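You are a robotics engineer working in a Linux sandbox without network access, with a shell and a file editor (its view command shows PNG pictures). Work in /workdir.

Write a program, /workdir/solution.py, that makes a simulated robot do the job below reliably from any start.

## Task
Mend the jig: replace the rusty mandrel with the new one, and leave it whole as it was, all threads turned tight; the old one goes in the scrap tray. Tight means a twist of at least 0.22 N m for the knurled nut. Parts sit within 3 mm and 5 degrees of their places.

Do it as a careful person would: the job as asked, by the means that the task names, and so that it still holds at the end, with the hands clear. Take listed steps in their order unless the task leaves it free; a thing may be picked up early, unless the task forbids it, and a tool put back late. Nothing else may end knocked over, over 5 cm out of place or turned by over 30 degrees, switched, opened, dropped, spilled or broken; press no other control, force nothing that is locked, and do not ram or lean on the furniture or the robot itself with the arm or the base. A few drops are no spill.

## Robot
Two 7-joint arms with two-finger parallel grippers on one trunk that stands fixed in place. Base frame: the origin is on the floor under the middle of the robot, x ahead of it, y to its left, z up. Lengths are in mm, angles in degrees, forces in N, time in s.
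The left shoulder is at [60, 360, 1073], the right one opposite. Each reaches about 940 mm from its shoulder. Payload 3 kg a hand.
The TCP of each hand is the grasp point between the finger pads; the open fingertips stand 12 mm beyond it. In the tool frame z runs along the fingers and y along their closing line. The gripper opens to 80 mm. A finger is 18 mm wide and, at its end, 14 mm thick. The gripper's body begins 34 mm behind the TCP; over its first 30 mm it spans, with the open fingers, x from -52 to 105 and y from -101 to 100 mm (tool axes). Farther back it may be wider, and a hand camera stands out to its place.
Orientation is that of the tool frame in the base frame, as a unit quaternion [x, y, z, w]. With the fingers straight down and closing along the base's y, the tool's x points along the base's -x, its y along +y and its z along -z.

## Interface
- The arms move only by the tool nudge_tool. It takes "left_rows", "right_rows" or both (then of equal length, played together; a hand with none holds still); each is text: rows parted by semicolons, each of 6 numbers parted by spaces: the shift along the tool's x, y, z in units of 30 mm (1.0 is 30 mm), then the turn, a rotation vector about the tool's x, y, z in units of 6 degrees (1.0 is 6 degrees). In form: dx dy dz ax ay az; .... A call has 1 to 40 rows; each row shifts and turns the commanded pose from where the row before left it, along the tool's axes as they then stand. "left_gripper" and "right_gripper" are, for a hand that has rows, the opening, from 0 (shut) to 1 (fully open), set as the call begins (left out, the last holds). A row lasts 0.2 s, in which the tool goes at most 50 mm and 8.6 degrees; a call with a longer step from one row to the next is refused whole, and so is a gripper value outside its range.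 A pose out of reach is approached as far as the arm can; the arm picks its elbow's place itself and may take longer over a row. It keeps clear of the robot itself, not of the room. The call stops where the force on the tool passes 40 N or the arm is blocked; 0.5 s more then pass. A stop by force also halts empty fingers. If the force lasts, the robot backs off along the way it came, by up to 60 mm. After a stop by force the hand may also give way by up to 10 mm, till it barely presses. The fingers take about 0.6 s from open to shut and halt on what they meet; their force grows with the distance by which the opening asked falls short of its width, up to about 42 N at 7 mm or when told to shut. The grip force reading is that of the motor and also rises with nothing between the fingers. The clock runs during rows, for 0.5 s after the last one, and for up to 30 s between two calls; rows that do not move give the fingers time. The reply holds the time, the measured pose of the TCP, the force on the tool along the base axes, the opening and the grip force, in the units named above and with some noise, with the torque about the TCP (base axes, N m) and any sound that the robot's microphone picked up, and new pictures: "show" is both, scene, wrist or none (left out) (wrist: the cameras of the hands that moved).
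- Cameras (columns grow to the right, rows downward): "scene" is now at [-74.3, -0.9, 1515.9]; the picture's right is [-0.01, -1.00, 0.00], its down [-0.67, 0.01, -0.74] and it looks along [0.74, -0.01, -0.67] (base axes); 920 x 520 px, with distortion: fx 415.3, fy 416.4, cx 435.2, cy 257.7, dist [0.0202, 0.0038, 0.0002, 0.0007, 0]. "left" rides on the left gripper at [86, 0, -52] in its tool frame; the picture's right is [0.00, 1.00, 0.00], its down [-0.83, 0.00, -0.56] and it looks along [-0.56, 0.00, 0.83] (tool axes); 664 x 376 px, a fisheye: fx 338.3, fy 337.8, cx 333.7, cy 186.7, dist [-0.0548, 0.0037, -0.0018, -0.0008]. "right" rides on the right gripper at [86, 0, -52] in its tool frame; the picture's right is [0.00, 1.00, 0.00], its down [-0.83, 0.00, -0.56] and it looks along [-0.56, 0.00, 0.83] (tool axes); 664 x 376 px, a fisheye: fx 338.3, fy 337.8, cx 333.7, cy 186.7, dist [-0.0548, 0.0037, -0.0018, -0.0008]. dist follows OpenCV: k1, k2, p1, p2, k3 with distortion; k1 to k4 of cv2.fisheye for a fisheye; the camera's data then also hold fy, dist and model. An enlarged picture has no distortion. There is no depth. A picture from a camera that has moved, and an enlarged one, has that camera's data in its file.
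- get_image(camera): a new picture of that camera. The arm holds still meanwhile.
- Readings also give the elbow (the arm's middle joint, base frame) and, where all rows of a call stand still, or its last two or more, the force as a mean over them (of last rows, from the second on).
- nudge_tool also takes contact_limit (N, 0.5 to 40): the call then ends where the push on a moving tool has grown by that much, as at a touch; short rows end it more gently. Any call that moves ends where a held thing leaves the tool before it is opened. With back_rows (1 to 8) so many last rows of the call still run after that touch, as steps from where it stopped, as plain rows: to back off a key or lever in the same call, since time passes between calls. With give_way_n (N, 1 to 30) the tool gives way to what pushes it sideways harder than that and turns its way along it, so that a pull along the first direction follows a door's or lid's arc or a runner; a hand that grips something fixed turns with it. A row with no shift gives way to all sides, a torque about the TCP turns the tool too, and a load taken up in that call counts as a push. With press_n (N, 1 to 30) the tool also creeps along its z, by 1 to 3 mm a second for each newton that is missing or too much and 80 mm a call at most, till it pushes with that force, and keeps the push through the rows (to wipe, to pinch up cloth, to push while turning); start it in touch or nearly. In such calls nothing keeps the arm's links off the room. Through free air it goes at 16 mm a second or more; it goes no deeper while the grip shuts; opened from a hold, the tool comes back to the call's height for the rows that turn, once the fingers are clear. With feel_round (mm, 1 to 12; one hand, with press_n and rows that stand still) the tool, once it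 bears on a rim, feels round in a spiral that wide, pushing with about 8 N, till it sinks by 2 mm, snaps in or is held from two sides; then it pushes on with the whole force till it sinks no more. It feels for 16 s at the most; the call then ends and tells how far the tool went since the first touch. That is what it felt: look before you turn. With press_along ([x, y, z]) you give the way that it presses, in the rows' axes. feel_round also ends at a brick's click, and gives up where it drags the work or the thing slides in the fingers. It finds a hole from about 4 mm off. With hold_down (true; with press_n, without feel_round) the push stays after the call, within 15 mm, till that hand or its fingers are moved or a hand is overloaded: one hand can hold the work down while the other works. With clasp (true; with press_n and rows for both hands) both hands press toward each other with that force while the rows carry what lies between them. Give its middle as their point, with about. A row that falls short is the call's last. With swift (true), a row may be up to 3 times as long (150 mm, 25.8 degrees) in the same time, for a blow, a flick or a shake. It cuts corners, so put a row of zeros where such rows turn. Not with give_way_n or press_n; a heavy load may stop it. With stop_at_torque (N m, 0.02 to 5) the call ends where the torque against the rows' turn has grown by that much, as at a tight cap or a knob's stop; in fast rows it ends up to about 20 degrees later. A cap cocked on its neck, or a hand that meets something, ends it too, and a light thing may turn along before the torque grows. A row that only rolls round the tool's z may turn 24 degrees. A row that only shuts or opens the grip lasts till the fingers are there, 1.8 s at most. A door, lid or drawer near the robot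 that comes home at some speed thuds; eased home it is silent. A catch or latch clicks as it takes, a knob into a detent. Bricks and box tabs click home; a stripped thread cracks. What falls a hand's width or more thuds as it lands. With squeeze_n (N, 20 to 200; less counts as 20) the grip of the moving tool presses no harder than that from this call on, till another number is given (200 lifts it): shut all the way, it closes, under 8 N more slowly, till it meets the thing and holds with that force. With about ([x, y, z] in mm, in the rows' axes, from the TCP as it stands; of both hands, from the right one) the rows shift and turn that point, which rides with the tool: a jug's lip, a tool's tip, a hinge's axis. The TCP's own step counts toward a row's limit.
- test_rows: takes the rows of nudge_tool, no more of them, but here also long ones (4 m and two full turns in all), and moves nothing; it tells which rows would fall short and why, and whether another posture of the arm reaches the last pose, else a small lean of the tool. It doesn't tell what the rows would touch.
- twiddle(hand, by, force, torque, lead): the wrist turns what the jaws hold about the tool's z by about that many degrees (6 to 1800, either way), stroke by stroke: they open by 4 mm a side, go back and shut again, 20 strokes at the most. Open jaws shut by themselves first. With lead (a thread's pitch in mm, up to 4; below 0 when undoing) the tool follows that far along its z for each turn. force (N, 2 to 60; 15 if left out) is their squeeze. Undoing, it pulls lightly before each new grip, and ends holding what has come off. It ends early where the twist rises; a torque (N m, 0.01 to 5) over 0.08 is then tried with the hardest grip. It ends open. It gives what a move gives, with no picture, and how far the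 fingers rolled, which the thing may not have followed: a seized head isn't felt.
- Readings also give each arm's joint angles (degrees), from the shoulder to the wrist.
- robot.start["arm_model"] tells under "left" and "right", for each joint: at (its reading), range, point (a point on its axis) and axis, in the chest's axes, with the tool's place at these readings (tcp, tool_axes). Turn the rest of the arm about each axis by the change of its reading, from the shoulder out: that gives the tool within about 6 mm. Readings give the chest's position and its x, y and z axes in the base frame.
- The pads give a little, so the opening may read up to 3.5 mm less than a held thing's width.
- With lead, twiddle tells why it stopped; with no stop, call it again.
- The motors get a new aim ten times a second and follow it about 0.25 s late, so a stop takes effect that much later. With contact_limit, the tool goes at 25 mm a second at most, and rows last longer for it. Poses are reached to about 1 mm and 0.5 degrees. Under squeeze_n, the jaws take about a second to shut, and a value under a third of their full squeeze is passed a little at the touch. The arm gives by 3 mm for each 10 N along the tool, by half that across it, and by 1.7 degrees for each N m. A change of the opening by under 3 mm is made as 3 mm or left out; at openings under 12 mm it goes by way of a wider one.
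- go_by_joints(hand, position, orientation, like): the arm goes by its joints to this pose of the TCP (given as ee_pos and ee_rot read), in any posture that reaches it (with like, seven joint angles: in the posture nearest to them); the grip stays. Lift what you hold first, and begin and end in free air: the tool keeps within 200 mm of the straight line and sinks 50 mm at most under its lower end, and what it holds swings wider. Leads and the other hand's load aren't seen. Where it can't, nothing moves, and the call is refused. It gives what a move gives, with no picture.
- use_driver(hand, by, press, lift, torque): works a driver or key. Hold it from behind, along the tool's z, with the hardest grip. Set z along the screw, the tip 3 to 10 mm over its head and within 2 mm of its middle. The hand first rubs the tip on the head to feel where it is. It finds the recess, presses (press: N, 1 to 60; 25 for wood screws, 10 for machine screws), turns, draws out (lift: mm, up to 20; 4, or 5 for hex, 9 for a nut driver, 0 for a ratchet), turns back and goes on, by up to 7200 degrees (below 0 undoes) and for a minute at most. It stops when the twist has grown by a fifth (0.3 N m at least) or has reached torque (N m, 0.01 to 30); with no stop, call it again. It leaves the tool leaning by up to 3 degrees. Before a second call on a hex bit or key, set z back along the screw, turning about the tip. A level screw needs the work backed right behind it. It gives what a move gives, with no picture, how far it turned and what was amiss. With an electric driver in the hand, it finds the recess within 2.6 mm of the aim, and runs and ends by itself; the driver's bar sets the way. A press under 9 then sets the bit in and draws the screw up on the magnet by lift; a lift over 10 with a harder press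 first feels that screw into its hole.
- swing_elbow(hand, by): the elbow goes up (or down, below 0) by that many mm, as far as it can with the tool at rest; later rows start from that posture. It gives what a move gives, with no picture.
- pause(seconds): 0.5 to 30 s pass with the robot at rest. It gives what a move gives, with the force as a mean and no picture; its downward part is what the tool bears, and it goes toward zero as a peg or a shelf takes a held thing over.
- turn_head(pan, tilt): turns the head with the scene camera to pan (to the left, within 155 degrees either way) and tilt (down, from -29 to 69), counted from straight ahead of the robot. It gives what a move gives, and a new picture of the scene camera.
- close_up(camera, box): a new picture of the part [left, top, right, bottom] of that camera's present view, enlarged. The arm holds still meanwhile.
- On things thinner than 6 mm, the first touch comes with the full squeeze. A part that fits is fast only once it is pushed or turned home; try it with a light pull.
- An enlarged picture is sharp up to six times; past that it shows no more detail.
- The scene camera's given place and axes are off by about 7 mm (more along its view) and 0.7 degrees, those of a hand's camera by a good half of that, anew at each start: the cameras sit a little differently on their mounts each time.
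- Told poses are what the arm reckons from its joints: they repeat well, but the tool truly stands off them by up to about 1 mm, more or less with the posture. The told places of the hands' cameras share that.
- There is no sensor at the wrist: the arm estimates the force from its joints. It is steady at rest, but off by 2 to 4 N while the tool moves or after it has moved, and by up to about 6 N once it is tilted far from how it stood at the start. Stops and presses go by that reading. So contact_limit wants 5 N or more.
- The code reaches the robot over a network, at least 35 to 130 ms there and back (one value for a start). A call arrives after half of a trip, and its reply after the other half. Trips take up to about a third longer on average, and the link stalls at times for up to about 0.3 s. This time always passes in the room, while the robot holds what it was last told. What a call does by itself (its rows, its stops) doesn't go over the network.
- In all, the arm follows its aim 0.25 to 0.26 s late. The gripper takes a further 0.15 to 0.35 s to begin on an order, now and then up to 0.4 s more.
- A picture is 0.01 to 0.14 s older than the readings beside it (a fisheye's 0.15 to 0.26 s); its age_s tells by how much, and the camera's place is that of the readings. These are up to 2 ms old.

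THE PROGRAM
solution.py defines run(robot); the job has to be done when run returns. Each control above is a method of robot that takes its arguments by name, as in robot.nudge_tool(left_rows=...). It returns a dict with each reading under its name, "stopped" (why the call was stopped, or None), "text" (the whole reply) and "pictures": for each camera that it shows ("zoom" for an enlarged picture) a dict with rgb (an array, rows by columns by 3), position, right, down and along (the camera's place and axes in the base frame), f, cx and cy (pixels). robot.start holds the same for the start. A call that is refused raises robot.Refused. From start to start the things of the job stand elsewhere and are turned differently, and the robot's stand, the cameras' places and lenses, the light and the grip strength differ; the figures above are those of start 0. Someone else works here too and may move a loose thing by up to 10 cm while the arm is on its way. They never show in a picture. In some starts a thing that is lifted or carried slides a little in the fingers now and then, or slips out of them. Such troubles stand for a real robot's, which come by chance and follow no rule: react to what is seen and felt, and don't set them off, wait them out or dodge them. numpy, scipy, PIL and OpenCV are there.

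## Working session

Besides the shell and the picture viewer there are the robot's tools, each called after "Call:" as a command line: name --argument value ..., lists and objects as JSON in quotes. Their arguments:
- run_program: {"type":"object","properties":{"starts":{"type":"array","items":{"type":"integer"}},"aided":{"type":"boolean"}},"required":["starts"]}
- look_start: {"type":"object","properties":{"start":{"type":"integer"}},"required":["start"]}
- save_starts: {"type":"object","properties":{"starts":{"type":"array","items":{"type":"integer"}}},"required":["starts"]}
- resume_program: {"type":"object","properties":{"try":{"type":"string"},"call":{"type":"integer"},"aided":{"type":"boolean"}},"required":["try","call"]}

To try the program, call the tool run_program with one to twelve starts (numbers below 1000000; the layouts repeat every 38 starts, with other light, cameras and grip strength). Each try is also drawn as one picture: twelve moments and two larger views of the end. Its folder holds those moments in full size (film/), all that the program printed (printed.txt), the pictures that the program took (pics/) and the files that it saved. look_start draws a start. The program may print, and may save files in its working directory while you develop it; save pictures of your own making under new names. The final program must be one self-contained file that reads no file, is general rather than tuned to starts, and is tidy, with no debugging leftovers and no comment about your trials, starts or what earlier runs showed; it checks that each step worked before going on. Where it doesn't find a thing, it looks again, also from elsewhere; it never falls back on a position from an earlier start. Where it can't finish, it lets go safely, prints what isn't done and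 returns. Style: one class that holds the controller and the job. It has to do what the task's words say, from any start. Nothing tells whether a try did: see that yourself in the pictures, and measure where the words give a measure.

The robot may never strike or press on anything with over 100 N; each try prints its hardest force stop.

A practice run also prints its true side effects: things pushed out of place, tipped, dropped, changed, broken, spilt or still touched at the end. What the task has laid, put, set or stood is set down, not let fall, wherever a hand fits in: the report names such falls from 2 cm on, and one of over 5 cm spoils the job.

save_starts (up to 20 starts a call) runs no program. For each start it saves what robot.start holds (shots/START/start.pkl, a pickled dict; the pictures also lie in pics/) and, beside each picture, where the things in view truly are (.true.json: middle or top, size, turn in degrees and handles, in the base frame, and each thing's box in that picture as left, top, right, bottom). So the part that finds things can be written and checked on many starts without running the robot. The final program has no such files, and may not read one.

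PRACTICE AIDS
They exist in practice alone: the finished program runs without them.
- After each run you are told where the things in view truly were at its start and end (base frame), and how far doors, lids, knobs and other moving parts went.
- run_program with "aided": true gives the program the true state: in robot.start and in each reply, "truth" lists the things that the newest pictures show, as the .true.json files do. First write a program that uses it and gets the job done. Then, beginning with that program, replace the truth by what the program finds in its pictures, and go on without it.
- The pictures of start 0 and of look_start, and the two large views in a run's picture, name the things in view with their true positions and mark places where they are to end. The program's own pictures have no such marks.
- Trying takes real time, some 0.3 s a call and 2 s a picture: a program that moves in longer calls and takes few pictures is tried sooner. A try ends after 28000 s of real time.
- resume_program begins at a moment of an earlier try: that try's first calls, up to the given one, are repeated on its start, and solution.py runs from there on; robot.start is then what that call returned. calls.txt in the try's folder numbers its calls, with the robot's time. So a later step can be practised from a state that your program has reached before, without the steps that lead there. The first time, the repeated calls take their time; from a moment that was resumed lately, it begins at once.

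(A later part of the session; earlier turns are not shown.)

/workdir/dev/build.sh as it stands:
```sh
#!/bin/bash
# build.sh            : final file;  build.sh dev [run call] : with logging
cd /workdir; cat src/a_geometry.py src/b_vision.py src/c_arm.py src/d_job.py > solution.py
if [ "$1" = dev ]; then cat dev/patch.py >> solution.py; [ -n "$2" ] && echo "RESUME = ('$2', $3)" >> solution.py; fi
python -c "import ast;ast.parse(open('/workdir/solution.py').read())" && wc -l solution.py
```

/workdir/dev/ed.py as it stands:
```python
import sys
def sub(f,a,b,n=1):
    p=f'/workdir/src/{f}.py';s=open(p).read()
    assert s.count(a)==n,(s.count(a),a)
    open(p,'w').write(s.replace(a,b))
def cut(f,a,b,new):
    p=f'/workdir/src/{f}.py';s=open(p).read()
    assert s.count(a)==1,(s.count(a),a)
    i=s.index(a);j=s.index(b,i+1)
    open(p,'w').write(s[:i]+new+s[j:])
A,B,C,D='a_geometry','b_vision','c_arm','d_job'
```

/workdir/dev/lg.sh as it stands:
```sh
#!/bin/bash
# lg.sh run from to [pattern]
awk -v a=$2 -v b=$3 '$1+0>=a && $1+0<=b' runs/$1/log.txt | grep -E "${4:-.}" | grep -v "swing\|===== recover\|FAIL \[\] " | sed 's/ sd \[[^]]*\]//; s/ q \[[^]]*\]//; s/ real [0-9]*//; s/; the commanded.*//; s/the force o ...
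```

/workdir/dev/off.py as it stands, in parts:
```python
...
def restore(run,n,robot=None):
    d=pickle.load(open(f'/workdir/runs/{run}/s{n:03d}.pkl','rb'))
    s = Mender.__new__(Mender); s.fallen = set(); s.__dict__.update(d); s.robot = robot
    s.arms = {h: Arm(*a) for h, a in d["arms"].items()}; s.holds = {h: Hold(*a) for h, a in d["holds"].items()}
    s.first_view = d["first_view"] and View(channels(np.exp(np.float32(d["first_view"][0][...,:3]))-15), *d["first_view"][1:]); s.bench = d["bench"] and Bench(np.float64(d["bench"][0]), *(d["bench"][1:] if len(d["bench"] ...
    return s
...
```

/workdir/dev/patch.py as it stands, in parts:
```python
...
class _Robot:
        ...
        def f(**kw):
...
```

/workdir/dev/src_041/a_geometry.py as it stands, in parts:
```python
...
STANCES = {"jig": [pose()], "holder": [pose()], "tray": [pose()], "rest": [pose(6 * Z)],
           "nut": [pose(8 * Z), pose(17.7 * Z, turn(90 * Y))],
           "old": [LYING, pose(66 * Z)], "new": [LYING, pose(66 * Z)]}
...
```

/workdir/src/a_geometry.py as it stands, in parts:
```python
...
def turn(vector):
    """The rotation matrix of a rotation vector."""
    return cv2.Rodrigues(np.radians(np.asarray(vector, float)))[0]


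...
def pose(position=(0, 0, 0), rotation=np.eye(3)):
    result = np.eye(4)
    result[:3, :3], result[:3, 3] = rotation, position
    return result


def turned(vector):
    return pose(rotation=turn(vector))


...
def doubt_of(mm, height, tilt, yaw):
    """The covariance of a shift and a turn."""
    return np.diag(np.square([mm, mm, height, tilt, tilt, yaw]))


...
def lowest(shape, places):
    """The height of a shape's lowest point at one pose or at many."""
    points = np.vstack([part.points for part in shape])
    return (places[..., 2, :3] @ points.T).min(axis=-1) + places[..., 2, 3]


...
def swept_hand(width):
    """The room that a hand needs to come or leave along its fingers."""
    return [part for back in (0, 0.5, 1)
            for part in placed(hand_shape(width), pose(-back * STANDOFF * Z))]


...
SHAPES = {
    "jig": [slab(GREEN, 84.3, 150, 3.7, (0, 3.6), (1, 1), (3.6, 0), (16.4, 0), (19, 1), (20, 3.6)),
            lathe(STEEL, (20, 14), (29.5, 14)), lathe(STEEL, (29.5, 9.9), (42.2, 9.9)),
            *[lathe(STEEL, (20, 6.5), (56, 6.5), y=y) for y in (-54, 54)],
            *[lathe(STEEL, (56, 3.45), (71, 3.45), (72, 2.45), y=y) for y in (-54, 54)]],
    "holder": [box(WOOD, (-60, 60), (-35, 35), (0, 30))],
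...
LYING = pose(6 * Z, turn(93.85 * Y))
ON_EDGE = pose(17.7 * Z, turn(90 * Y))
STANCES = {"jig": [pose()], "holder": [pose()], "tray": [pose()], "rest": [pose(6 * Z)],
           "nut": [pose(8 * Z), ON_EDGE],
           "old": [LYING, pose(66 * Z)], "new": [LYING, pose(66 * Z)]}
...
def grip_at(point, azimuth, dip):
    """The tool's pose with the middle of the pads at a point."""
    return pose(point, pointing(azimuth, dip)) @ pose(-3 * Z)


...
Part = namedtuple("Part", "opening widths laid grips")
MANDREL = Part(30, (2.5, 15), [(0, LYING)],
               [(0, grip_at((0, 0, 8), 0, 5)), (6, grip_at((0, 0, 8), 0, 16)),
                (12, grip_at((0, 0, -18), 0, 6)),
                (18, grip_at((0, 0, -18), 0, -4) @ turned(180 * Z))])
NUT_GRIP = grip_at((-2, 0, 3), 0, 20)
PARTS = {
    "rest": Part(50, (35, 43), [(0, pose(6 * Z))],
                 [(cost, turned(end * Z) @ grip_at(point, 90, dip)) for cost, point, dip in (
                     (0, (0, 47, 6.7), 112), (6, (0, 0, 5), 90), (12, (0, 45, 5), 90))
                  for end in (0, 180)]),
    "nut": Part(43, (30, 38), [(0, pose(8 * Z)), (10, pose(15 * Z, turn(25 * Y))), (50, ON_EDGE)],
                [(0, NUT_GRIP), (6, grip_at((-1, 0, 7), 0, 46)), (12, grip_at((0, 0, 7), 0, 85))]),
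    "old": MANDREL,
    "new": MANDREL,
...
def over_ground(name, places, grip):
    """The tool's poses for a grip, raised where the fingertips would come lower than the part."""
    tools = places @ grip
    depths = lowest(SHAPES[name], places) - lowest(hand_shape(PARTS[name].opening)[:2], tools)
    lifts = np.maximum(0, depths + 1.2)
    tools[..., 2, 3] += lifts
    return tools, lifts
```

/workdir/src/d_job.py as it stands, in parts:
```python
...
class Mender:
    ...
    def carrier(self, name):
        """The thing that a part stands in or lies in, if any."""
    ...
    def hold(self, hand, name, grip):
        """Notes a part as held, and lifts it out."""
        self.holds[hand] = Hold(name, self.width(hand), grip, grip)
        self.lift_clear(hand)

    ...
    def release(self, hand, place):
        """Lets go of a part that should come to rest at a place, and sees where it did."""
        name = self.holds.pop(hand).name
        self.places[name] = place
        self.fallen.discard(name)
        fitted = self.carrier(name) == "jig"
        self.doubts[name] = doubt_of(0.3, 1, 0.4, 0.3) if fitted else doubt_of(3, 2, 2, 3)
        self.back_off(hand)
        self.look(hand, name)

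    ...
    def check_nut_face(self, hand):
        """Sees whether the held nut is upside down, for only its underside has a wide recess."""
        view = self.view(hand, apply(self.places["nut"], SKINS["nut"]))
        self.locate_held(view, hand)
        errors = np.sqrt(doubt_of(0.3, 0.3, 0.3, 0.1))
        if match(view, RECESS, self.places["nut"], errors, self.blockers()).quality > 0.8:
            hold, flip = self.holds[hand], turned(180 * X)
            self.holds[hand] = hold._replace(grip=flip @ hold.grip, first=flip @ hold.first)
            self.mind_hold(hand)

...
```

```bash
cd /workdir && python - <<'E'
exec(open('dev/ed.py').read())
cut(A,'''    "nut": Part(43''','''    "old": MANDREL,''','''    "nut": Part(43, (30, 38), [(0, pose(8 * Z)), (10, pose(15 * Z, turn(25 * Y))), (50, ON_EDGE),
                               (110, pose(8 * Z) @ FLIP)],
                [(cost, face @ grip) for face in (pose(), FLIP) for cost, grip in (
                    (0, NUT_GRIP), (6, grip_at((-1, 0, 7), 0, 46)),
                    (12, grip_at((0, 0, 7), 0, 85)))]),
''')
sub(A,'''NUT_GRIP = grip_at((-2, 0, 3), 0, 20)
''','''NUT_GRIP = grip_at((-2, 0, 3), 0, 20)
FLIP = turned(180 * X)
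''')
sub(D,'''            hold, flip = self.holds[hand], turned(180 * X)
            self.holds[hand] = hold._replace(grip=flip @ hold.grip, first=flip @ hold.first)
''','''            hold = self.holds[hand]
            self.holds[hand] = hold._replace(grip=FLIP @ hold.grip, first=FLIP @ hold.first)
''')
E
dev/build.sh dev 047_start78 170
```

```text
1909 solution.py
```

Call:
resume_program --try "047_start78" --call 170 --aided true

```text
start 78: the program ran to its end; ended at 718 s after 243 calls; force stops 0; side effects: none; picture: runs/049_start78/film.png
truly, at the start (base frame, mm): new mandrel middle [655.0, -162.0, 798.0], turned -95.0 degrees; paper rest middle [735.0, -30.0, 782.0], turned -90.0 degrees; knurled nut middle [735.0, -30.0, 764.0], turned -90.0 degrees; rusty mandrel middle [735.0, -30.0, 810.0], turned -90.0 degrees; scrap tray top [767.0, 250.0, 724.0], turned -88.0 degrees; mandrel holder middle [685.0, -165.0, 735.0], turned -95.0 degrees; scrap tray middle [767.0, 250.0, 735.0], turned -88.0 degrees
truly, at the end (base frame, mm): new mandrel middle [735.0, -30.0, 810.0], turned -84.0 degrees; paper rest middle [788.0, -322.0, 726.0], turned -90.0 degrees; knurled nut middle [612.0, 126.0, 728.0], turned -118.0 degrees; rusty mandrel middle [769.0, 249.0, 730.0], turned -88.0 degrees; scrap tray top [768.0, 250.0, 724.0], turned -88.0 degrees; scrap tray middle [768.0, 250.0, 735.0], turned -88.0 degrees; mandrel holder middle [685.0, -165.0, 735.0], turned -95.0 degrees; catch tray middle [745.0, 535.0, 731.0], turned -90.0 degrees; leaflet middle [1020.0, -62.0, 853.0], turned -85.0 degrees
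367 s: the knurled nut needs another grip
412 s: the knurled nut needs another grip
460 s: the knurled nut needs another grip
502 s: the knurled nut needs another grip
561 s: the knurled nut needs another grip
608 s: the knurled nut needs another grip
669 s: the knurled nut needs another grip
dev stop
```

```bash
cd /workdir && W=230 dev/lg.sh 049_start78 170 290 '=====|TROUBLE|plan_|locate nut|held nut|go_by' | sed 's/ moved \[[^]]*\]//'; cat > /tmp/t6.py <<'E'
exec(open('/workdir/dev/off.py').read())
import glob
n=sorted(int(f[-7:-4]) for f in glob.glob('runs/049_start78/s*.pkl'))[1];print(n)
m=restore('049_start78',n)
E
```

```text
170 322.7 ===== put_nut_on
170 322.7 plan_pick nut (31, 'left', [1], 'z[-8 -68 -72] x[-4 -72 69]'
176 337.0 locate nut OK [0.94] [715.1 96.3 729.2] tilt 2.0 yaw -95.4 err [-2.9 0.3 1.2] true yaw -64.0 tilt 180
176 337.0 plan_pick nut (32, 'left', [1], 'z[-8 -70 -71] x[-4 -71 71]'
181 343.4 locate nut OK [1.0] [714.8 95.8 729.1] tilt 1.9 yaw -94.9 err [-3.2 -0.2 1.1] true yaw -64.0 tilt 180
187 352.2 held nut [0.96] err [-3.5 0. -0.4] true yaw -64.0 tilt 179
187 352.2 plan_held nut None 0.0s
187 352.2 plan_held nut None 0.0s
187 352.2 plan_held nut (-109, 157
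191 357.1 held nut [1.0] err [-2.9 0.3 0. ] true yaw -60.0 tilt 179
191 357.1 plan_held nut None 0.0s
191 357.1 plan_held nut (-106, 155
198 367.4 locate nut OK [1.0] [613. 107.8 729.5] tilt 179.9 yaw -90.0 err [-3. 0.8 1.5] true yaw -60.0 tilt 180
198 367.4 TROUBLE the knurled nut needs another grip
201 373.1 ===== put_nut_on
201 373.1 plan_pick nut None 0.9s
201 373.1 plan_pick nut (-73, 'left', [4], 'z[-12 -68 -72] x[-12 -71 70]'
205 379.6 locate nut OK [1.0] [613.4 108.2 730.2] tilt 174.5 yaw -100.1 err [-2.6 1.2 2.2] true yaw -60.0 tilt 180
205 379.6 plan_pick nut None 0.4s
205 379.6 plan_pick nut (-80, 'left', [4], 'z[-67 -25 -70] x[-69 -12 71]'
210 387.6 locate nut OK [1.0] [615.1 108.7 730.1] tilt 174.7 yaw -165.2 err [-0.9 1.7 2.1] true yaw -60.0 tilt 180
216 395.9 held nut [1.0] err [-2. 0.5 -0. ] true yaw -60.0 tilt 179
216 395.9 plan_held nut None 0.0s
216 395.9 plan_held nut None 0.0s
216 395.9 plan_held nut (-105, 158
220 400.7 held nut [0.99] err [-2.1 0.4 0.6] true yaw -15.0 tilt 176
220 400.7 plan_held nut None 0.0s
220 400.7 plan_held nut (-106, 158
227 411.5 locate nut OK [1.0] [610.9 92.3 729.1] tilt 179.9 yaw -105.0 
227 411.5 TROUBLE the knurled nut needs another grip
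230 417.5 ===== put_nut_on
230 417.5 plan_pick nut None 0.8s
230 417.5 plan_pick nut (-66, 'left', [4], 'z[29 -63 -72] x[30 -65 70]'
234 424.6 locate nut OK [0.99] [610.2 91.2 730.2] tilt 174.6 yaw -65.0 
234 424.6 plan_pick nut None 0.4s
234 424.6 plan_pick nut (-68, 'left', [4], 'z[-66 -6 -75] x[-75 5 66]'
239 433.8 locate nut OK [1.0] [613.4 92.2 730.1] tilt 174.8 yaw -179.7 
245 442.8 held nut [0.95] err [-0.7 0.4 -1.5] true yaw 1.0 tilt 180
245 442.8 plan_held nut None 0.0s
245 442.8 plan_held nut None 0.0s
245 442.8 plan_held nut (-103, 157
249 448.8 held nut [0.92] err [-2.1 0.5 -2.1] true yaw 90.0 tilt 174
249 448.8 plan_held nut None 0.0s
249 448.8 plan_held nut (-100, 163
257 460.1 locate nut OK [1.0] [626.9 76.7 729.1] tilt 179.9 yaw -90.2 
257 460.1 TROUBLE the knurled nut needs another grip
260 465.7 ===== put_nut_on
260 465.7 plan_pick nut None 0.8s
260 465.7 plan_pick nut (-48, 'left', [4], 'z[-24 -65 -72] x[-24 -68 70]'
264 471.8 locate nut OK [1.0] [627.6 77.3 730.4] tilt 173.8 yaw -110.2 
264 471.8 plan_pick nut None 0.4s
264 471.8 plan_pick nut (-46, 'left', [5], 'z[-2 -19 -98] x[9 -98 19]'
269 478.9 locate nut OK [0.92] [627.1 74.8 730.4] tilt 173.9 yaw -84.9 
275 487.6 held nut [0.96] err [-3.3 -0.6 1.6] true yaw 92.0 tilt 180
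275 487.6 plan_held nut None 0.0s
275 487.6 plan_held nut None 0.0s
275 487.6 plan_held nut (-93, 154
279 492.1 held nut [0.98] err [-3.4 -0.7 0.3] true yaw 88.0 tilt 175
279 492.1 plan_held nut None 0.0s
279 492.1 plan_held nut (-87, 159
286 502.0 locate nut OK [0.92] [595.8 92.1 729.3] tilt 177.7 yaw -89.8 err [-3.2 -0.9 1.3] true yaw 88.0 tilt 180
286 502.0 TROUBLE the knurled nut needs another grip
289 507.6 ===== put_nut_on
289 507.6 plan_pick nut None 0.7s
289 507.6 plan_pick nut (-36, 'left', [5], 'z[4 -10 -99] x[64 -76 11]'
```

```bash
cd /workdir && cat > /tmp/t6.py <<'E'
exec(open('/workdir/dev/off.py').read())
body=swept_hand(45)
for k in (4,):
  for th in (90,95,100,103,106,110):
    R=turned(th*Y);h=-lowest(SHAPES['nut'],R);P=pose(h*Z)@R
    tool,lift=over_ground('nut',P,PARTS['nut'].grips[k][1])
    print(k,th,'h %.1f'%h,'lift',lift,'lowest body %.1f pads %.1f'%(lowest(body,tool),lowest(body[:2],tool)))
tool,lift=over_ground('nut',ON_EDGE,NUT_GRIP);print(lift,lowest(body,tool))
for dip in (38,40,42,44,46):
    tool,lift=over_ground('nut',pose(8*Z),grip_at((-1,0,7),0,dip));print(dip,lift,lowest(body,tool),lowest(body[:2],tool))
E
python /tmp/t6.py
```

```text
4 90 h 17.7 lift 0.0 lowest body -20.8 pads 6.0
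4 95 h 18.3 lift 0.0 lowest body -11.8 pads 7.2
4 100 h 18.8 lift 0.0 lowest body -2.6 pads 8.4
4 103 h 19.0 lift 0.0 lowest body 2.9 pads 9.1
4 106 h 19.2 lift 0.0 lowest body 8.4 pads 9.8
4 110 h 19.4 lift 0.0 lowest body 10.7 pads 10.7
0.0 8.164585122995806
38 0.0 -3.1970846005001796 2.366949939608581
40 0.0 -1.0511694837849035 2.3205115247503425
42 0.0 1.1143015104532505 2.289521113473727
44 0.0 2.274016462821166 2.274016462821166
46 0.0 2.274016462821164 2.274016462821164
```

```bash
cd /workdir && python - <<'E'
exec(open('dev/ed.py').read())
cut(A,'''    "nut": Part(43''','''    "old": MANDREL,''','''    "nut": Part(43, (30, 38), NUT_LAID,
                [(cost, face @ grip) for face in (pose(), FLIP) for cost, grip in (
                    (0, NUT_GRIP), (6, grip_at((-1, 0, 7), 0, 46)),
                    (12, grip_at((0, 0, 7), 0, 85)))]),
''')
sub(A,'''FLIP = turned(180 * X)
''','''FLIP = turned(180 * X)
# A nut that is set down tilted settles on its face or on its edge, from where it can be righted.
NUT_LAID = [(cost, pose(height * Z, turn(tilt * Y))) for cost, height, tilt in (
    (0, 8, 0), (10, 15, 25), (50, 19, 104), (56, 19.4, 109), (110, 8, 180))]
''')
sub(A,'''ON_EDGE = pose(17.7 * Z, turn(90 * Y))
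''','')
sub(A,'''[pose(8 * Z), ON_EDGE]''','''[pose(8 * Z), pose(17.7 * Z, turn(90 * Y))]''')
sub(D,'''        fitted = self.carrier(name) == "jig"
        self.doubts[name] = doubt_of(0.3, 1, 0.4, 0.3) if fitted else doubt_of(3, 2, 2, 3)
''','''        loose = doubt_of(4, 3, 10, 3) if name == "nut" else doubt_of(3, 2, 2, 3)
        self.doubts[name] = doubt_of(0.3, 1, 0.4, 0.3) if self.carrier(name) == "jig" else loose
''')
E
dev/build.sh dev 047_start78 170
```

```text
1910 solution.py
```

Call:
resume_program --try "047_start78" --call 170 --aided true

```text
start 78: the program ran to its end; ended at 631 s after 166 calls; force stops 0; side effects: none; picture: runs/050_start78/film.png
truly, at the start (base frame, mm): new mandrel middle [655.0, -162.0, 798.0], turned -95.0 degrees; paper rest middle [735.0, -30.0, 782.0], turned -90.0 degrees; knurled nut middle [735.0, -30.0, 764.0], turned -90.0 degrees; rusty mandrel middle [735.0, -30.0, 810.0], turned -90.0 degrees; scrap tray top [767.0, 250.0, 724.0], turned -88.0 degrees; mandrel holder middle [685.0, -165.0, 735.0], turned -95.0 degrees; scrap tray middle [767.0, 250.0, 735.0], turned -88.0 degrees
truly, at the end (base frame, mm): new mandrel middle [735.0, -30.0, 810.0], turned -82.0 degrees; paper rest middle [735.0, -31.0, 782.0], turned -91.0 degrees; knurled nut middle [735.0, -30.0, 764.0], turned -45.0 degrees; rusty mandrel middle [769.0, 249.0, 730.0], turned -88.0 degrees; scrap tray top [768.0, 250.0, 724.0], turned -88.0 degrees; scrap tray middle [768.0, 250.0, 735.0], turned -88.0 degrees; catch tray middle [745.0, 535.0, 731.0], turned -90.0 degrees; top plate middle [630.0, 580.0, 732.0], turned -90.0 degrees; mandrel holder middle [685.0, -165.0, 735.0], turned -95.0 degrees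; hand wheel middle [737.0, 660.0, 747.0], turned 112.0 degrees; thumb nut middle [605.0, 687.0, 728.0], turned -90.0 degrees; thumb nut middle [663.0, 687.0, 728.0], turned -90.0 degrees; steel roller middle [800.0, 652.0, 743.0], turned 5.0 degrees; roller rest middle [795.0, 660.0, 732.0], turned -90.0 degrees
372 s: the knurled nut needs another grip
The jig is mended, and the rusty mandrel lies in the scrap tray.
```

```bash
cd /workdir && for s in 73 74 75 76 80; do grep "passed its limit" runs/047_start$s/log.txt | sed 's/\[ */[/g; s/  */ /g; s/ q \[[^]]*\]//; s/(the readings.*//' | cut -c1-190 | sed "s/^/$s: /"; done; for s in 73 75 79; do echo == $s; n=$(grep -n "INJECT rest" runs/047_start$s/log.txt | tail -1 | cut -d: -f2 | awk '{print $1}'); W=190 dev/lg.sh 047_start$s $n 999 '=====|TROUBLE|plan_pick|locate rest (OK|FAIL \[[^]]{2,5}\])' | sed 's/ moved \[[^]]*\]//; s/OK \[[^]]*\]/OK/' | head -16; done
```

```text
73:  73 193.2 nudge l 40 -> [756.2 -61.4 764.1] w 3.0 F [1.6 1.7 1.3] stopped in row 39 (left hand): the force on the tool passed its limit at 53 N 
74:  88 161.0 nudge l 40 -> [753.8 -72.4 762.5] w 9.4 F [0.7 -3.8 3.7] stopped in row 6 (left hand): the force on the tool passed its limit at 40 N 
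74: 106 185.8 nudge l 40 -> [754. -68.6 762.2] w 0.7 F [0.8 -7.1 3.6] stopped in row 22 (left hand): the force on the tool passed its limit at 40 N 
74: 127 239.6 nudge l 40 -> [751.4 -88. 763. ] w 0.0 F [0.1 -7.3 3.4] stopped in row 32 (left hand): the force on the tool passed its limit at 40 N 
75:  68 144.4 nudge l 32 -> [706.8 -59.8 765. ] w 2.3 F [2.3 6.4 -3.8] stopped in row 7 (left hand): the force on the tool passed its limit at 46 N 
76:  64 106.1 nudge l 40 -> [754.3 -21.1 764.6] w 10.0 F [0.2 0.1 0.4] stopped in row 30 (left hand): the force on the tool passed its limit at 40 N 
80:  84 150.0 nudge l 40 -> [704.7 -65.3 766. ] w 7.4 F [0.4 2.2 0.6] stopped in row 22 (left hand): the force on the tool passed its limit at 40 N 
80: 271 547.1 nudge l 1 {'left_gripper': 0.0} -> [730.8 -80.4 770.4] w 45.3 F [2.2 -0.3 0.4] stopped in row 1 (left hand): the force on the tool passed its limit at 40 N 
== 73
280 574.3 TROUBLE the paper rest slipped out of the fingers
283 579.8 ===== find_lost
285 580.9 locate rest OK [786.2 -79.7 783.5] tilt 4.3 yaw 3.6 err [15.2 147.3 57.5] true yaw 86.0 tilt 0
285 580.9 ===== put_rest_back
285 580.9 plan_pick rest (60, 'left', [0], 'z[5 -43 -90] x[-4 90 -44]'
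291 591.9 locate rest FAIL [0.0] [771.0, -227.0, 726.0]
291 591.9 TROUBLE the paper rest is not where it was expected
292 595.6 ===== find_lost
298 631.9 locate rest OK [768.5 -226.4 725.8] tilt 0.8 yaw -3.8 err [-2.5 0.6 -0.2] true yaw 86.0 tilt 0
302 658.1 locate rest OK [771.3 -227.1 725.7] tilt 1.0 yaw -3.6 err [0.3 -0.1 -0.3] true yaw 86.0 tilt 0
302 658.1 ===== put_rest_back
302 658.1 plan_pick rest None 0.3s
302 658.1 plan_pick rest (-24, 'right', [3], 'z[-1 1 -100] x[-6 -100 -1]'
306 692.7 locate rest OK [770.4 -227. 727.3] tilt 1.5 yaw -3.9 err [-0.6 -0. 1.3] true yaw 86.0 tilt 0
306 692.7 plan_pick rest None 0.2s
306 692.7 plan_pick rest (-11, 'right', [3], 'z[-2 2 -100] x[-7 -100 -2]'
== 75
== 79
339 659.7 TROUBLE the paper rest slipped out of the fingers
342 665.2 ===== find_lost
344 666.3 locate rest OK [732.4 -32. 797.9] tilt 6.0 yaw -1.8 err [-5.6 338. 71.9] true yaw -91.0 tilt 0
344 666.3 ===== put_rest_back
344 666.3 plan_pick rest (70, 'left', [0], 'z[6 -30 -95] x[5 95 -30]'
350 676.9 locate rest FAIL [0.0] [738.0, -37726.0]
350 676.9 TROUBLE the paper rest is not where it was expected
351 680.4 ===== find_lost
353 681.4 locate rest OK [737.6 -32.9 804.4] tilt 23.5 yaw 11.0 err [-0.4 337.1 78.4] true yaw -91.0 tilt 0
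353 681.4 ===== put_rest_back
353 681.4 plan_pick rest (49, 'right', [1], 'z[-2 70 -71] x[24 -69 -68]'
359 721.5 locate rest FAIL [0.0] [738.0, -37726.0]
359 721.5 TROUBLE the paper rest is not where it was expected
360 725.2 ===== find_lost
368 762.0 locate rest OK [735. -372.3 727.7] tilt 0.4 yaw -1.8 err [-3. -2.3 1.7] true yaw -91.0 tilt 0
372 837.3 locate rest OK [736.9 -372.2 726.3] tilt 0.7 yaw -1.5 err [-1.1 -2.2 0.3] true yaw -91.0 tilt 0awk: fatal: cannot open file `(OK|FAIL' for reading: No such file or directory
```

```bash
cd /workdir && ls && cat dev/build.sh && wc -l src/*.py && cat src/d_job.py | head -400
```

```text
dev
pics
runs
shots
solution.py
src
start0
tmp_a.png
#!/bin/bash
# build.sh            : final file;  build.sh dev [run call] : with logging
cd /workdir; cat src/a_geometry.py src/b_vision.py src/c_arm.py src/d_job.py > solution.py
if [ "$1" = dev ]; then cat dev/patch.py >> solution.py; [ -n "$2" ] && echo "RESUME = ('$2', $3)" >> solution.py; fi
python -c "import ast;ast.parse(open('/workdir/solution.py').read())" && wc -l solution.py
  324 src/a_geometry.py
  276 src/b_vision.py
   90 src/c_arm.py
 1082 src/d_job.py
 1772 total


# --------------------------------------------------------------------------------------- job

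# grip and first: the tool in the part's frame, as last seen and as it was planned.
Hold = namedtuple("Hold", "name width grip first")
Choice = namedtuple("Choice", "score index tool joints")
Pick = namedtuple("Pick", "score hand place grip joints")

WORK_AREA = [(x, y, BENCH_HEIGHT) for x in (500, 1000) for y in (-480, 480)]
PARKS = {hand: pose((620, 380 * side, 1020), pointing(180, 90)) for hand, side in SIDES.items()}
ATTEMPTS = 10
WAITING_Y = 330
STROKE = 16
NUT_TOUCH = 32.3    # from the nut's axis to the TCP, as the shut fingertips touch the knurl
TIGHT_DRAG = 17     # N along the knurl, which is 0.3 N m
HOPS = [0 * X] + [radius * heading(azimuth) for radius in (1.8, 3.4)
                  for azimuth in (0, 180, 60, 240, 120, 300)]


class Trouble(Exception):
    """A step did not go as planned."""


class Mender:
    """Works both arms and does the job."""

    def __init__(self, robot):
        self.robot, self.state = robot, dict(robot.start)
        self.arms = {hand: arm_of(robot.start, hand) for hand in SIDES}
        self.aims = {hand: self.tool(hand) for hand in SIDES}      # the commanded poses
        self.lenses = robot.start["pictures"]
        self.mounts = {hand: np.linalg.inv(self.tool(hand)) @ eye_of(self.lenses[hand])
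                       for hand in SIDES}
        self.head = eye_of(self.lenses["scene"])
        self.fixes = {}                       # how each camera truly sits on its mount
        self.places, self.doubts = {}, {}     # where the things are believed to be
        self.holds = {}
        self.lost, self.fallen = set(), set()
        self.first_view = self.bench = None
        self.hands = list(SIDES)              # the one that is to work the nut comes first
        self.active = self.hands[0]
        self.tight = self.checked = False
        self.random = np.random.default_rng(0)
        self.setbacks = 0                     # how often the present step has failed

    # What is known.

    def tool(self, hand):
        rotation = Rotation.from_quat(self.state[f"{hand}_ee_rot"]).as_matrix()
        return pose(self.state[f"{hand}_ee_pos"], rotation)

    def width(self, hand):
        return self.state[f"{hand}_grip_width"]

    def joints(self, hand):
        return np.array(self.state[f"{hand}_joint angles"], float)

    def downward(self, hand):
        return (-self.tool(hand)[2, :3]).tolist()

    def bench_level(self):
        return self.places["jig"][2, 3] if "jig" in self.places else BENCH_HEIGHT

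    def holder_of(self, name):
        return next((hand for hand, hold in self.holds.items() if hold.name == name), None)

    def free_hands(self):
        return [hand for hand in self.hands if hand not in self.holds]

    def others(self, *names):
        return [name for name in self.places if name not in names and name not in self.lost]

    def pieces(self, names):
        return [part for name in names for part in placed(SHAPES[name], self.places[name])]

    def obstacles(self, *ignored):
        points = [apply(self.places[name], SKINS[name]) for name in self.others(*ignored)]
        return np.vstack([self.bench.walls if self.bench else np.zeros((0, 3)), *points])

    def within(self, carrier, place):
        return np.linalg.inv(self.places[carrier]) @ place

    def in_tray(self, place):
        return (np.abs(self.within("tray", place)[:3, 3]) < (90, 46, 24)).all()

    def carrier(self, name):
        """The thing that a part stands in or lies in, if any."""
        if name not in PARTS or name in self.lost or self.holder_of(name):
            return None
        for carrier, seats in (("jig", [pose()]), ("holder", HOLDER_SEATS)):
            if carrier in self.places:
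                place = self.within(carrier, self.places[name])
                near = min(np.linalg.norm((place - seat)[:2, 3]) for seat in seats)
                if near < 10 and abs(place[2, 2]) > 0.9:
                    return carrier
        return "tray" if "tray" in self.places and self.in_tray(self.places[name]) else None

    def seat(self, name, rise=0):
        return self.places["jig"] @ pose((SEATS[name] + rise) * Z)

    def rise(self, name):
        """How far a part is above its seat in the jig."""
        return self.within("jig", self.places[name])[2, 3] - SEATS[name]

    def seated(self, name):
        if self.carrier(name) != "jig":
            return False
        angle = min(apart(self.places[name], seat)[1] for _, seat in self.seats(name))
        return abs(self.rise(name)) < 3 and angle < 5

    def in_way(self, name):
        """Whether a part is still in a hand, or where the hands work on the jig."""
        points = apply(self.places[name], SKINS[name])
        return name not in self.lost and (
            self.holder_of(name) or gap(WORKING_ROOM, self.places["jig"], points) < -5)

    def within_reach(self, name):
        """Whether a part is put away, or lies where an arm can take it from above."""
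        return (name in self.lost or self.carrier(name) == "tray"
                or self.reaches(self.places[name][None, :3, 3]).min() < 790)

    def nut_aside(self):
        if self.holder_of("nut"):
            return abs(self.places["nut"][1, 3]) > WAITING_Y - 20
        return not self.in_way("nut")

    # Moving.

    def call(self, control, **arguments):
        """Uses a control of the robot and keeps track of what the hands hold."""
        reply = getattr(self.robot, control)(**arguments)
        self.state.update(reply)
        if reply["stopped"] or "press_n" in arguments or "out of reach" in reply["text"]:
            self.aims[self.active] = self.tool(self.active)
        for hand in list(self.holds):
            self.mind_hold(hand)
        return reply

    def mind_hold(self, hand):
        """Tells by the opening whether a part has slipped out, or how far a mandrel has slid."""
        (name, width, grip, first), now = self.holds[hand], self.width(hand)
        self.places[name] = self.tool(hand) @ np.linalg.inv(grip)
        if now < PARTS[name].widths[0]:
            del self.holds[hand]
            self.lost.add(name)
            self.fallen.add(name)
            raise Trouble(f"the {NAMES[name]} slipped out of the fingers")
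        if PARTS[name] is MANDREL and abs(width - now) > 0.3:
            slide = pose(TAPER * (width - now) * Z)
            self.holds[hand] = Hold(name, now, slide @ grip, slide @ first)
            self.mind_hold(hand)

    def play(self, hand, way, **options):
        """Leads a hand through poses, and tells why it stopped if it did."""
        self.active = hand
        for k in range(0, len(way), 40):
            rows = rows_of([self.aims[hand], *way[k:k + 40]])
            self.aims[hand] = way[k:k + 40][-1]
            stopped = self.call("nudge_tool", **{f"{hand}_rows": rows}, **options)["stopped"]
            if stopped:
                return stopped
        return None

    def drive(self, hand, way):
        """Leads a hand through free air, and sees that it gets there."""
        for _ in range(2):
            stopped = self.play(hand, way)
            if not stopped and (apart(self.tool(hand), way[-1]) < (3, 2)).all():
                return
            self.aims[hand] = self.tool(hand)
            if stopped or apart(self.tool(hand), way[-1])[0] > 30:
                break
            way = line(self.aims[hand], way[-1], 6, 3)
        raise Trouble(f"the {hand} hand did not get to its goal ({stopped or 'it fell short'})")

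    def move(self, hand, goal):
        self.drive(hand, line(self.aims[hand], goal, 12, 4))

    def feel(self, hand, goal, step, limit, enough):
        """Moves gently till the goal or a touch, and tells whether it came near enough.

        The force reading drifts, so an early stop is tried once more, a little more firmly.
        """
        start = self.aims[hand]
        for push in (limit, limit + 3):
            self.play(hand, line(self.aims[hand], goal, step), contact_limit=push)
            if apart(self.tool(hand), goal)[0] < enough:
                return True
            self.play(hand, line(self.tool(hand), start, 2)[:1])
        return False

    def spread(self, hand, opening):
        self.play(hand, [self.aims[hand]], **{f"{hand}_gripper": min(1, opening / 80)})

    def lift_elbow(self, hand):
        """Brings the elbow back up, for it sinks as the arm works and straightens the wrist."""
        arm, joints = self.arms[hand], self.joints(hand)[None]
        better = inverse(arm, forward(arm, joints)[0], joints, 30)[0]
        rise = float(forward(arm, better)[2][0] - forward(arm, joints)[2][0])
        if rise > 15:
            self.call("swing_elbow", hand=hand, by=rise)

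    def lifts(self, hand, tools):
        """How far poses of a hand have to be raised for it and its part to be clear of all."""
        body, hold = hand_shape(round(self.width(hand))), self.holds.get(hand)
        if hold:
            body = body + placed(SHAPES[hold.name], np.linalg.inv(hold.grip))
        obstacles, lifts = self.obstacles(hold and hold.name), []
        for tool in tools:
            lifts.append(max(0, self.bench_level() + 25 - lowest(body, tool)))
            while gap(body, shifted(tool, lifts[-1] * Z), obstacles) < 15:
                lifts[-1] += 6
        return lifts

    def lift_clear(self, hand):
        """Draws a held part straight up, and farther if it slides in the fingers meanwhile."""
        for _ in range(3):
            if hand in self.holds and (lift := self.lifts(hand, [self.aims[hand]])[0]) > 6:
                self.move(hand, shifted(self.aims[hand], lift * Z))

    def route(self, hand, goal):
        """A way along the straight line to a pose, raised wherever something is near."""
        start, pace = self.aims[hand], 20 if hand in self.holds else 35
        steps = [start, *line(start, goal, pace, 7)]
        lifts = maximum_filter1d(self.lifts(hand, steps), 3)
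        lifts = np.minimum(np.maximum.accumulate(lifts), np.maximum.accumulate(lifts[::-1])[::-1])
        steps = [shifted(step, lift * Z) for step, lift in zip(steps, lifts)]
        return [*line(start, steps[0], pace / 2), *through([steps[0], *steps], 1.3 * pace),
                *through([steps[-1], steps[-1], goal], pace / 2)]

    def passable(self, hand, way):
        rows = rows_of([self.aims[hand], *way[::-1][::len(way) // 40 + 1][::-1]])
        return "every row is in reach" in self.robot.test_rows(**{f"{hand}_rows": rows})["text"]

    def drawn_in(self, hand, place, reach, height):
        """The pose, brought within a reach of the shoulder and to a height over the bench."""
        outward = (place[:3, 3] - self.arms[hand].shoulder) * (1, 1, 0)
        back = max(0, np.linalg.norm(outward) - reach) * unit(outward)
        return shifted(place, (self.bench_level() + height - place[2, 3]) * Z - back)

    def swing(self, hand, goal, like):
        """Changes to the posture that suits a goal, by short hops of the joints high in the air."""
        arm = self.arms[hand]
        self.drive(hand, self.route(hand, self.drawn_in(hand, self.aims[hand], 660, 300)))
        change = follow(arm, like, self.drawn_in(hand, goal, 660, 300)[None])[0] - self.joints(hand)
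        hops = int(np.abs(change).max() / 70) + 1
        between = self.joints(hand) + change * np.arange(1, hops + 1)[:, None] / hops
        for tool, joints in zip(forward(arm, between)[0], between):
            tool[2, 3] = max(tool[2, 3], self.bench_level() + 300)
            self.call("go_by_joints", hand=hand, position=tool[:3, 3].tolist(),
                      orientation=Rotation.from_matrix(tool[:3, :3]).as_quat().tolist(),
                      like=joints.tolist())
            self.aims[hand] = self.tool(hand) if self.state["stopped"] else tool

    def travel(self, hand, goal, like):
        """Goes to a pose and ends in about that posture."""
        ends, slack = follow(self.arms[hand], self.joints(hand), goal[None])
        way = self.route(hand, goal)
        if slack[0] < 0 or np.abs(ends[0] - like).max() > 90 or not self.passable(hand, way):
            self.swing(hand, goal, like)
            way = self.route(hand, goal)
            if not self.passable(hand, way):
                raise Trouble(f"the {hand} arm can't reach its goal")
        self.drive(hand, way)
        self.lift_elbow(hand)

    def park(self, *hands):
        for hand in hands:
            if hand not in self.holds and apart(self.tool(hand), PARKS[hand])[0] > 20:
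                self.travel(hand, PARKS[hand], HOME)

    def make_way(self, hand):
        self.park(*[other for other in SIDES if other != hand])

    # Looking.

    def view(self, camera, points=None):
        """An enlarged picture that holds the points, or all that a hand's camera sees."""
        lens, eye = self.lenses[camera], self.head
        if camera in SIDES:
            self.call("pause", seconds=0.5)
            eye = self.tool(camera) @ self.mounts[camera]
        part = [0, 0, *lens["rgb"].shape[1::-1]]
        if points is not None:
            part = box_round(lens, apply(np.linalg.inv(eye), points))
        picture = self.robot.close_up(camera=camera, box=part)["pictures"]["zoom"]
        return View(channels(picture["rgb"]), eye_of(picture) @ self.fixes.get(camera, pose()),
                    picture["f"], np.array([picture["cx"], picture["cy"]]))

    def turn_head(self, pan):
        self.head = eye_of(self.call("turn_head", pan=pan, tilt=42)["pictures"]["scene"])

    def overview(self, pan):
        self.turn_head(pan)
        return self.view("scene", apply(turned(pan * Z), WORK_AREA))

    def calibrate(self, camera, view, shape, place, errors, blockers=()):
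        """Learns how a camera truly sits, from a shape whose pose is known. Corrects the view."""
        moves = moves_about(view.eye[:3, 3], np.eye(3), place)
        found = match(view, shape, place, moves * np.repeat(errors, 3), blockers)
        if found.quality < 0.5:
            raise Trouble(f"the {camera} camera could not be checked")
        eye = place @ np.linalg.inv(found.place) @ view.eye
        self.fixes[camera] = self.fixes.get(camera, pose()) @ np.linalg.inv(view.eye) @ eye
        return view._replace(eye=eye)

    def blockers(self, *names):
        """What may hide the named things. The tray is too shallow to count."""
        covers = [placed(finger_cover(self.width(hand), 16), self.tool(hand)) for hand in SIDES]
        return sum(covers, self.pieces(self.others("tray", *names)))

    def settled(self, name, place, ray):
        """A part's pose, slid along the line of sight till it neither floats nor is sunk."""
        up, solids = ray / max(ray[2], 0.5 * np.linalg.norm(ray)), self.pieces(self.others(name))
        while (height := lowest(SHAPES[name], place) - self.bench_level()) > 3:
            if gap(solids, pose(), apply(place, SKINS[name])) < 2:
                break
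            place = shifted(place, -2 * up)
        return shifted(place, max(0, -0.5 - height) * up)

    def locate(self, view, name, guesses, least, possible=lambda place: True):
        """Puts a thing where it best fits the picture, and tells whether it fits anywhere.

        A guess is a pose and its errors. The likelier guesses come first.
        """
        blockers = self.blockers(name)
        fits = [match(view, SHAPES[name], *guess, blockers) for guess in guesses]
        fits = [found._replace(score=found.score * 0.98 ** k) for k, found in enumerate(fits)
                if found.quality > least and possible(found.place)]
        if not fits:
            return False
        place, self.doubts[name], *_ = max(fits, key=lambda found: found.score)
        if name in PARTS:
            place = self.settled(name, place, view.eye[:3, 3] - place[:3, 3])
        elif name in self.places:
            place = nearest([place, place @ turned(180 * Z)], self.places[name])
            for rider in [rider for rider in self.places if self.carrier(rider) == name]:
                self.places[rider] = place @ self.within(name, self.places[rider])
        self.places[name] = place
        self.lost.discard(name)
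        if self.carrier(name) == "holder":
            seat = HOLDER_SEATS[int(self.within("holder", place)[0, 3] > 0)]
            middle = apply(self.places["holder"], seat[:3, 3])
            self.places[name] = pose(middle, level(place)[:3, :3])
        return True

    def locate_held(self, view, hand):
        """Sees how a part sits in the fingers, where it may have slid down or swung."""
        hold, tool, least = self.holds[hand], self.tool(hand), 0.5
        for grip, down, swing in ((hold.grip, 2.5, 1.2), (hold.first, 6, 6)):
            place = tool @ np.linalg.inv(grip)
            axes = np.column_stack([np.cross(tool[:3, 1], place[:3, 2]), tool[:3, 1], place[:3, 2]])
            moves = moves_about(apply(tool, 3 * Z), axes, place)
            found = match(view, SHAPES[hold.name], place, moves * (1.2, 0.5, down, 0.5, swing, 0.5),
                          self.blockers(hold.name))
            if found.quality > least:
                self.places[hold.name], least = found.place, found.quality + 0.15
                self.holds[hand] = hold._replace(grip=self.within(hold.name, tool))
            if least >= 1:
                break

    def check_camera(self, hand):
        """Calibrates a hand's camera by the finger pads, before it is first used."""
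        if hand not in self.fixes:
            self.spread(hand, 46)
            marks, tool = pad_marks(self.width(hand)), self.tool(hand)
            view = self.view(hand, apply(tool, [(x, y, 0) for x in (-12, 24) for y in (-42, 42)]))
            self.calibrate(hand, view, marks, tool, (4.5, 0.3),
                           placed(finger_cover(self.width(hand), 1.5), tool))

    def look(self, hand, *names):
        """Renews the poses of things with a hand's camera, those of their carriers first."""
        self.check_camera(hand)
        names = list(dict.fromkeys([*filter(None, map(self.carrier, names)), *names]))
        view = self.view(hand, np.vstack([apply(self.places[name], SKINS[name]) for name in names]))
        for name in names:
            errors = np.linalg.cholesky(self.doubts[name] + doubt_of(1, 0.6, 0.2, 0.4))
            if self.holder_of(name):
                self.locate_held(view, hand)
            elif not self.locate(view, name, [(self.places[name], errors)], 0.48) and name != "jig":
                self.lost.add(name)
                raise Trouble(f"the {NAMES[name]} is not where it was expected")

    def overlook(self, point, hand=None):
        """Brings a camera high over the bench in front of a point, and tells whose it is."""
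        hand = hand or max(self.free_hands(), key=lambda hand: SIDES[hand] * point[1])
        outward = point - self.arms[hand].shoulder
        azimuth = np.degrees(np.arctan2(outward[1], outward[0]))
        tool = pose(point - 100 * heading(azimuth), pointing(180 + azimuth, 90))
        self.make_way(hand)
        self.travel(hand, self.drawn_in(hand, tool, 700, 240), HOME)
        self.check_camera(hand)
        return hand

    def niches(self, name):
        """The places in the jig and in the holder where a part may stand."""
        if name == "rest":
            return [self.seat(name), *[self.seat(name, 16) @ turned(yaw * Z) for yaw in (0, -6, 6)],
                    *[self.seat(name, -3) @ turned(yaw * Z) for yaw in range(25, 160, 8)]]
```

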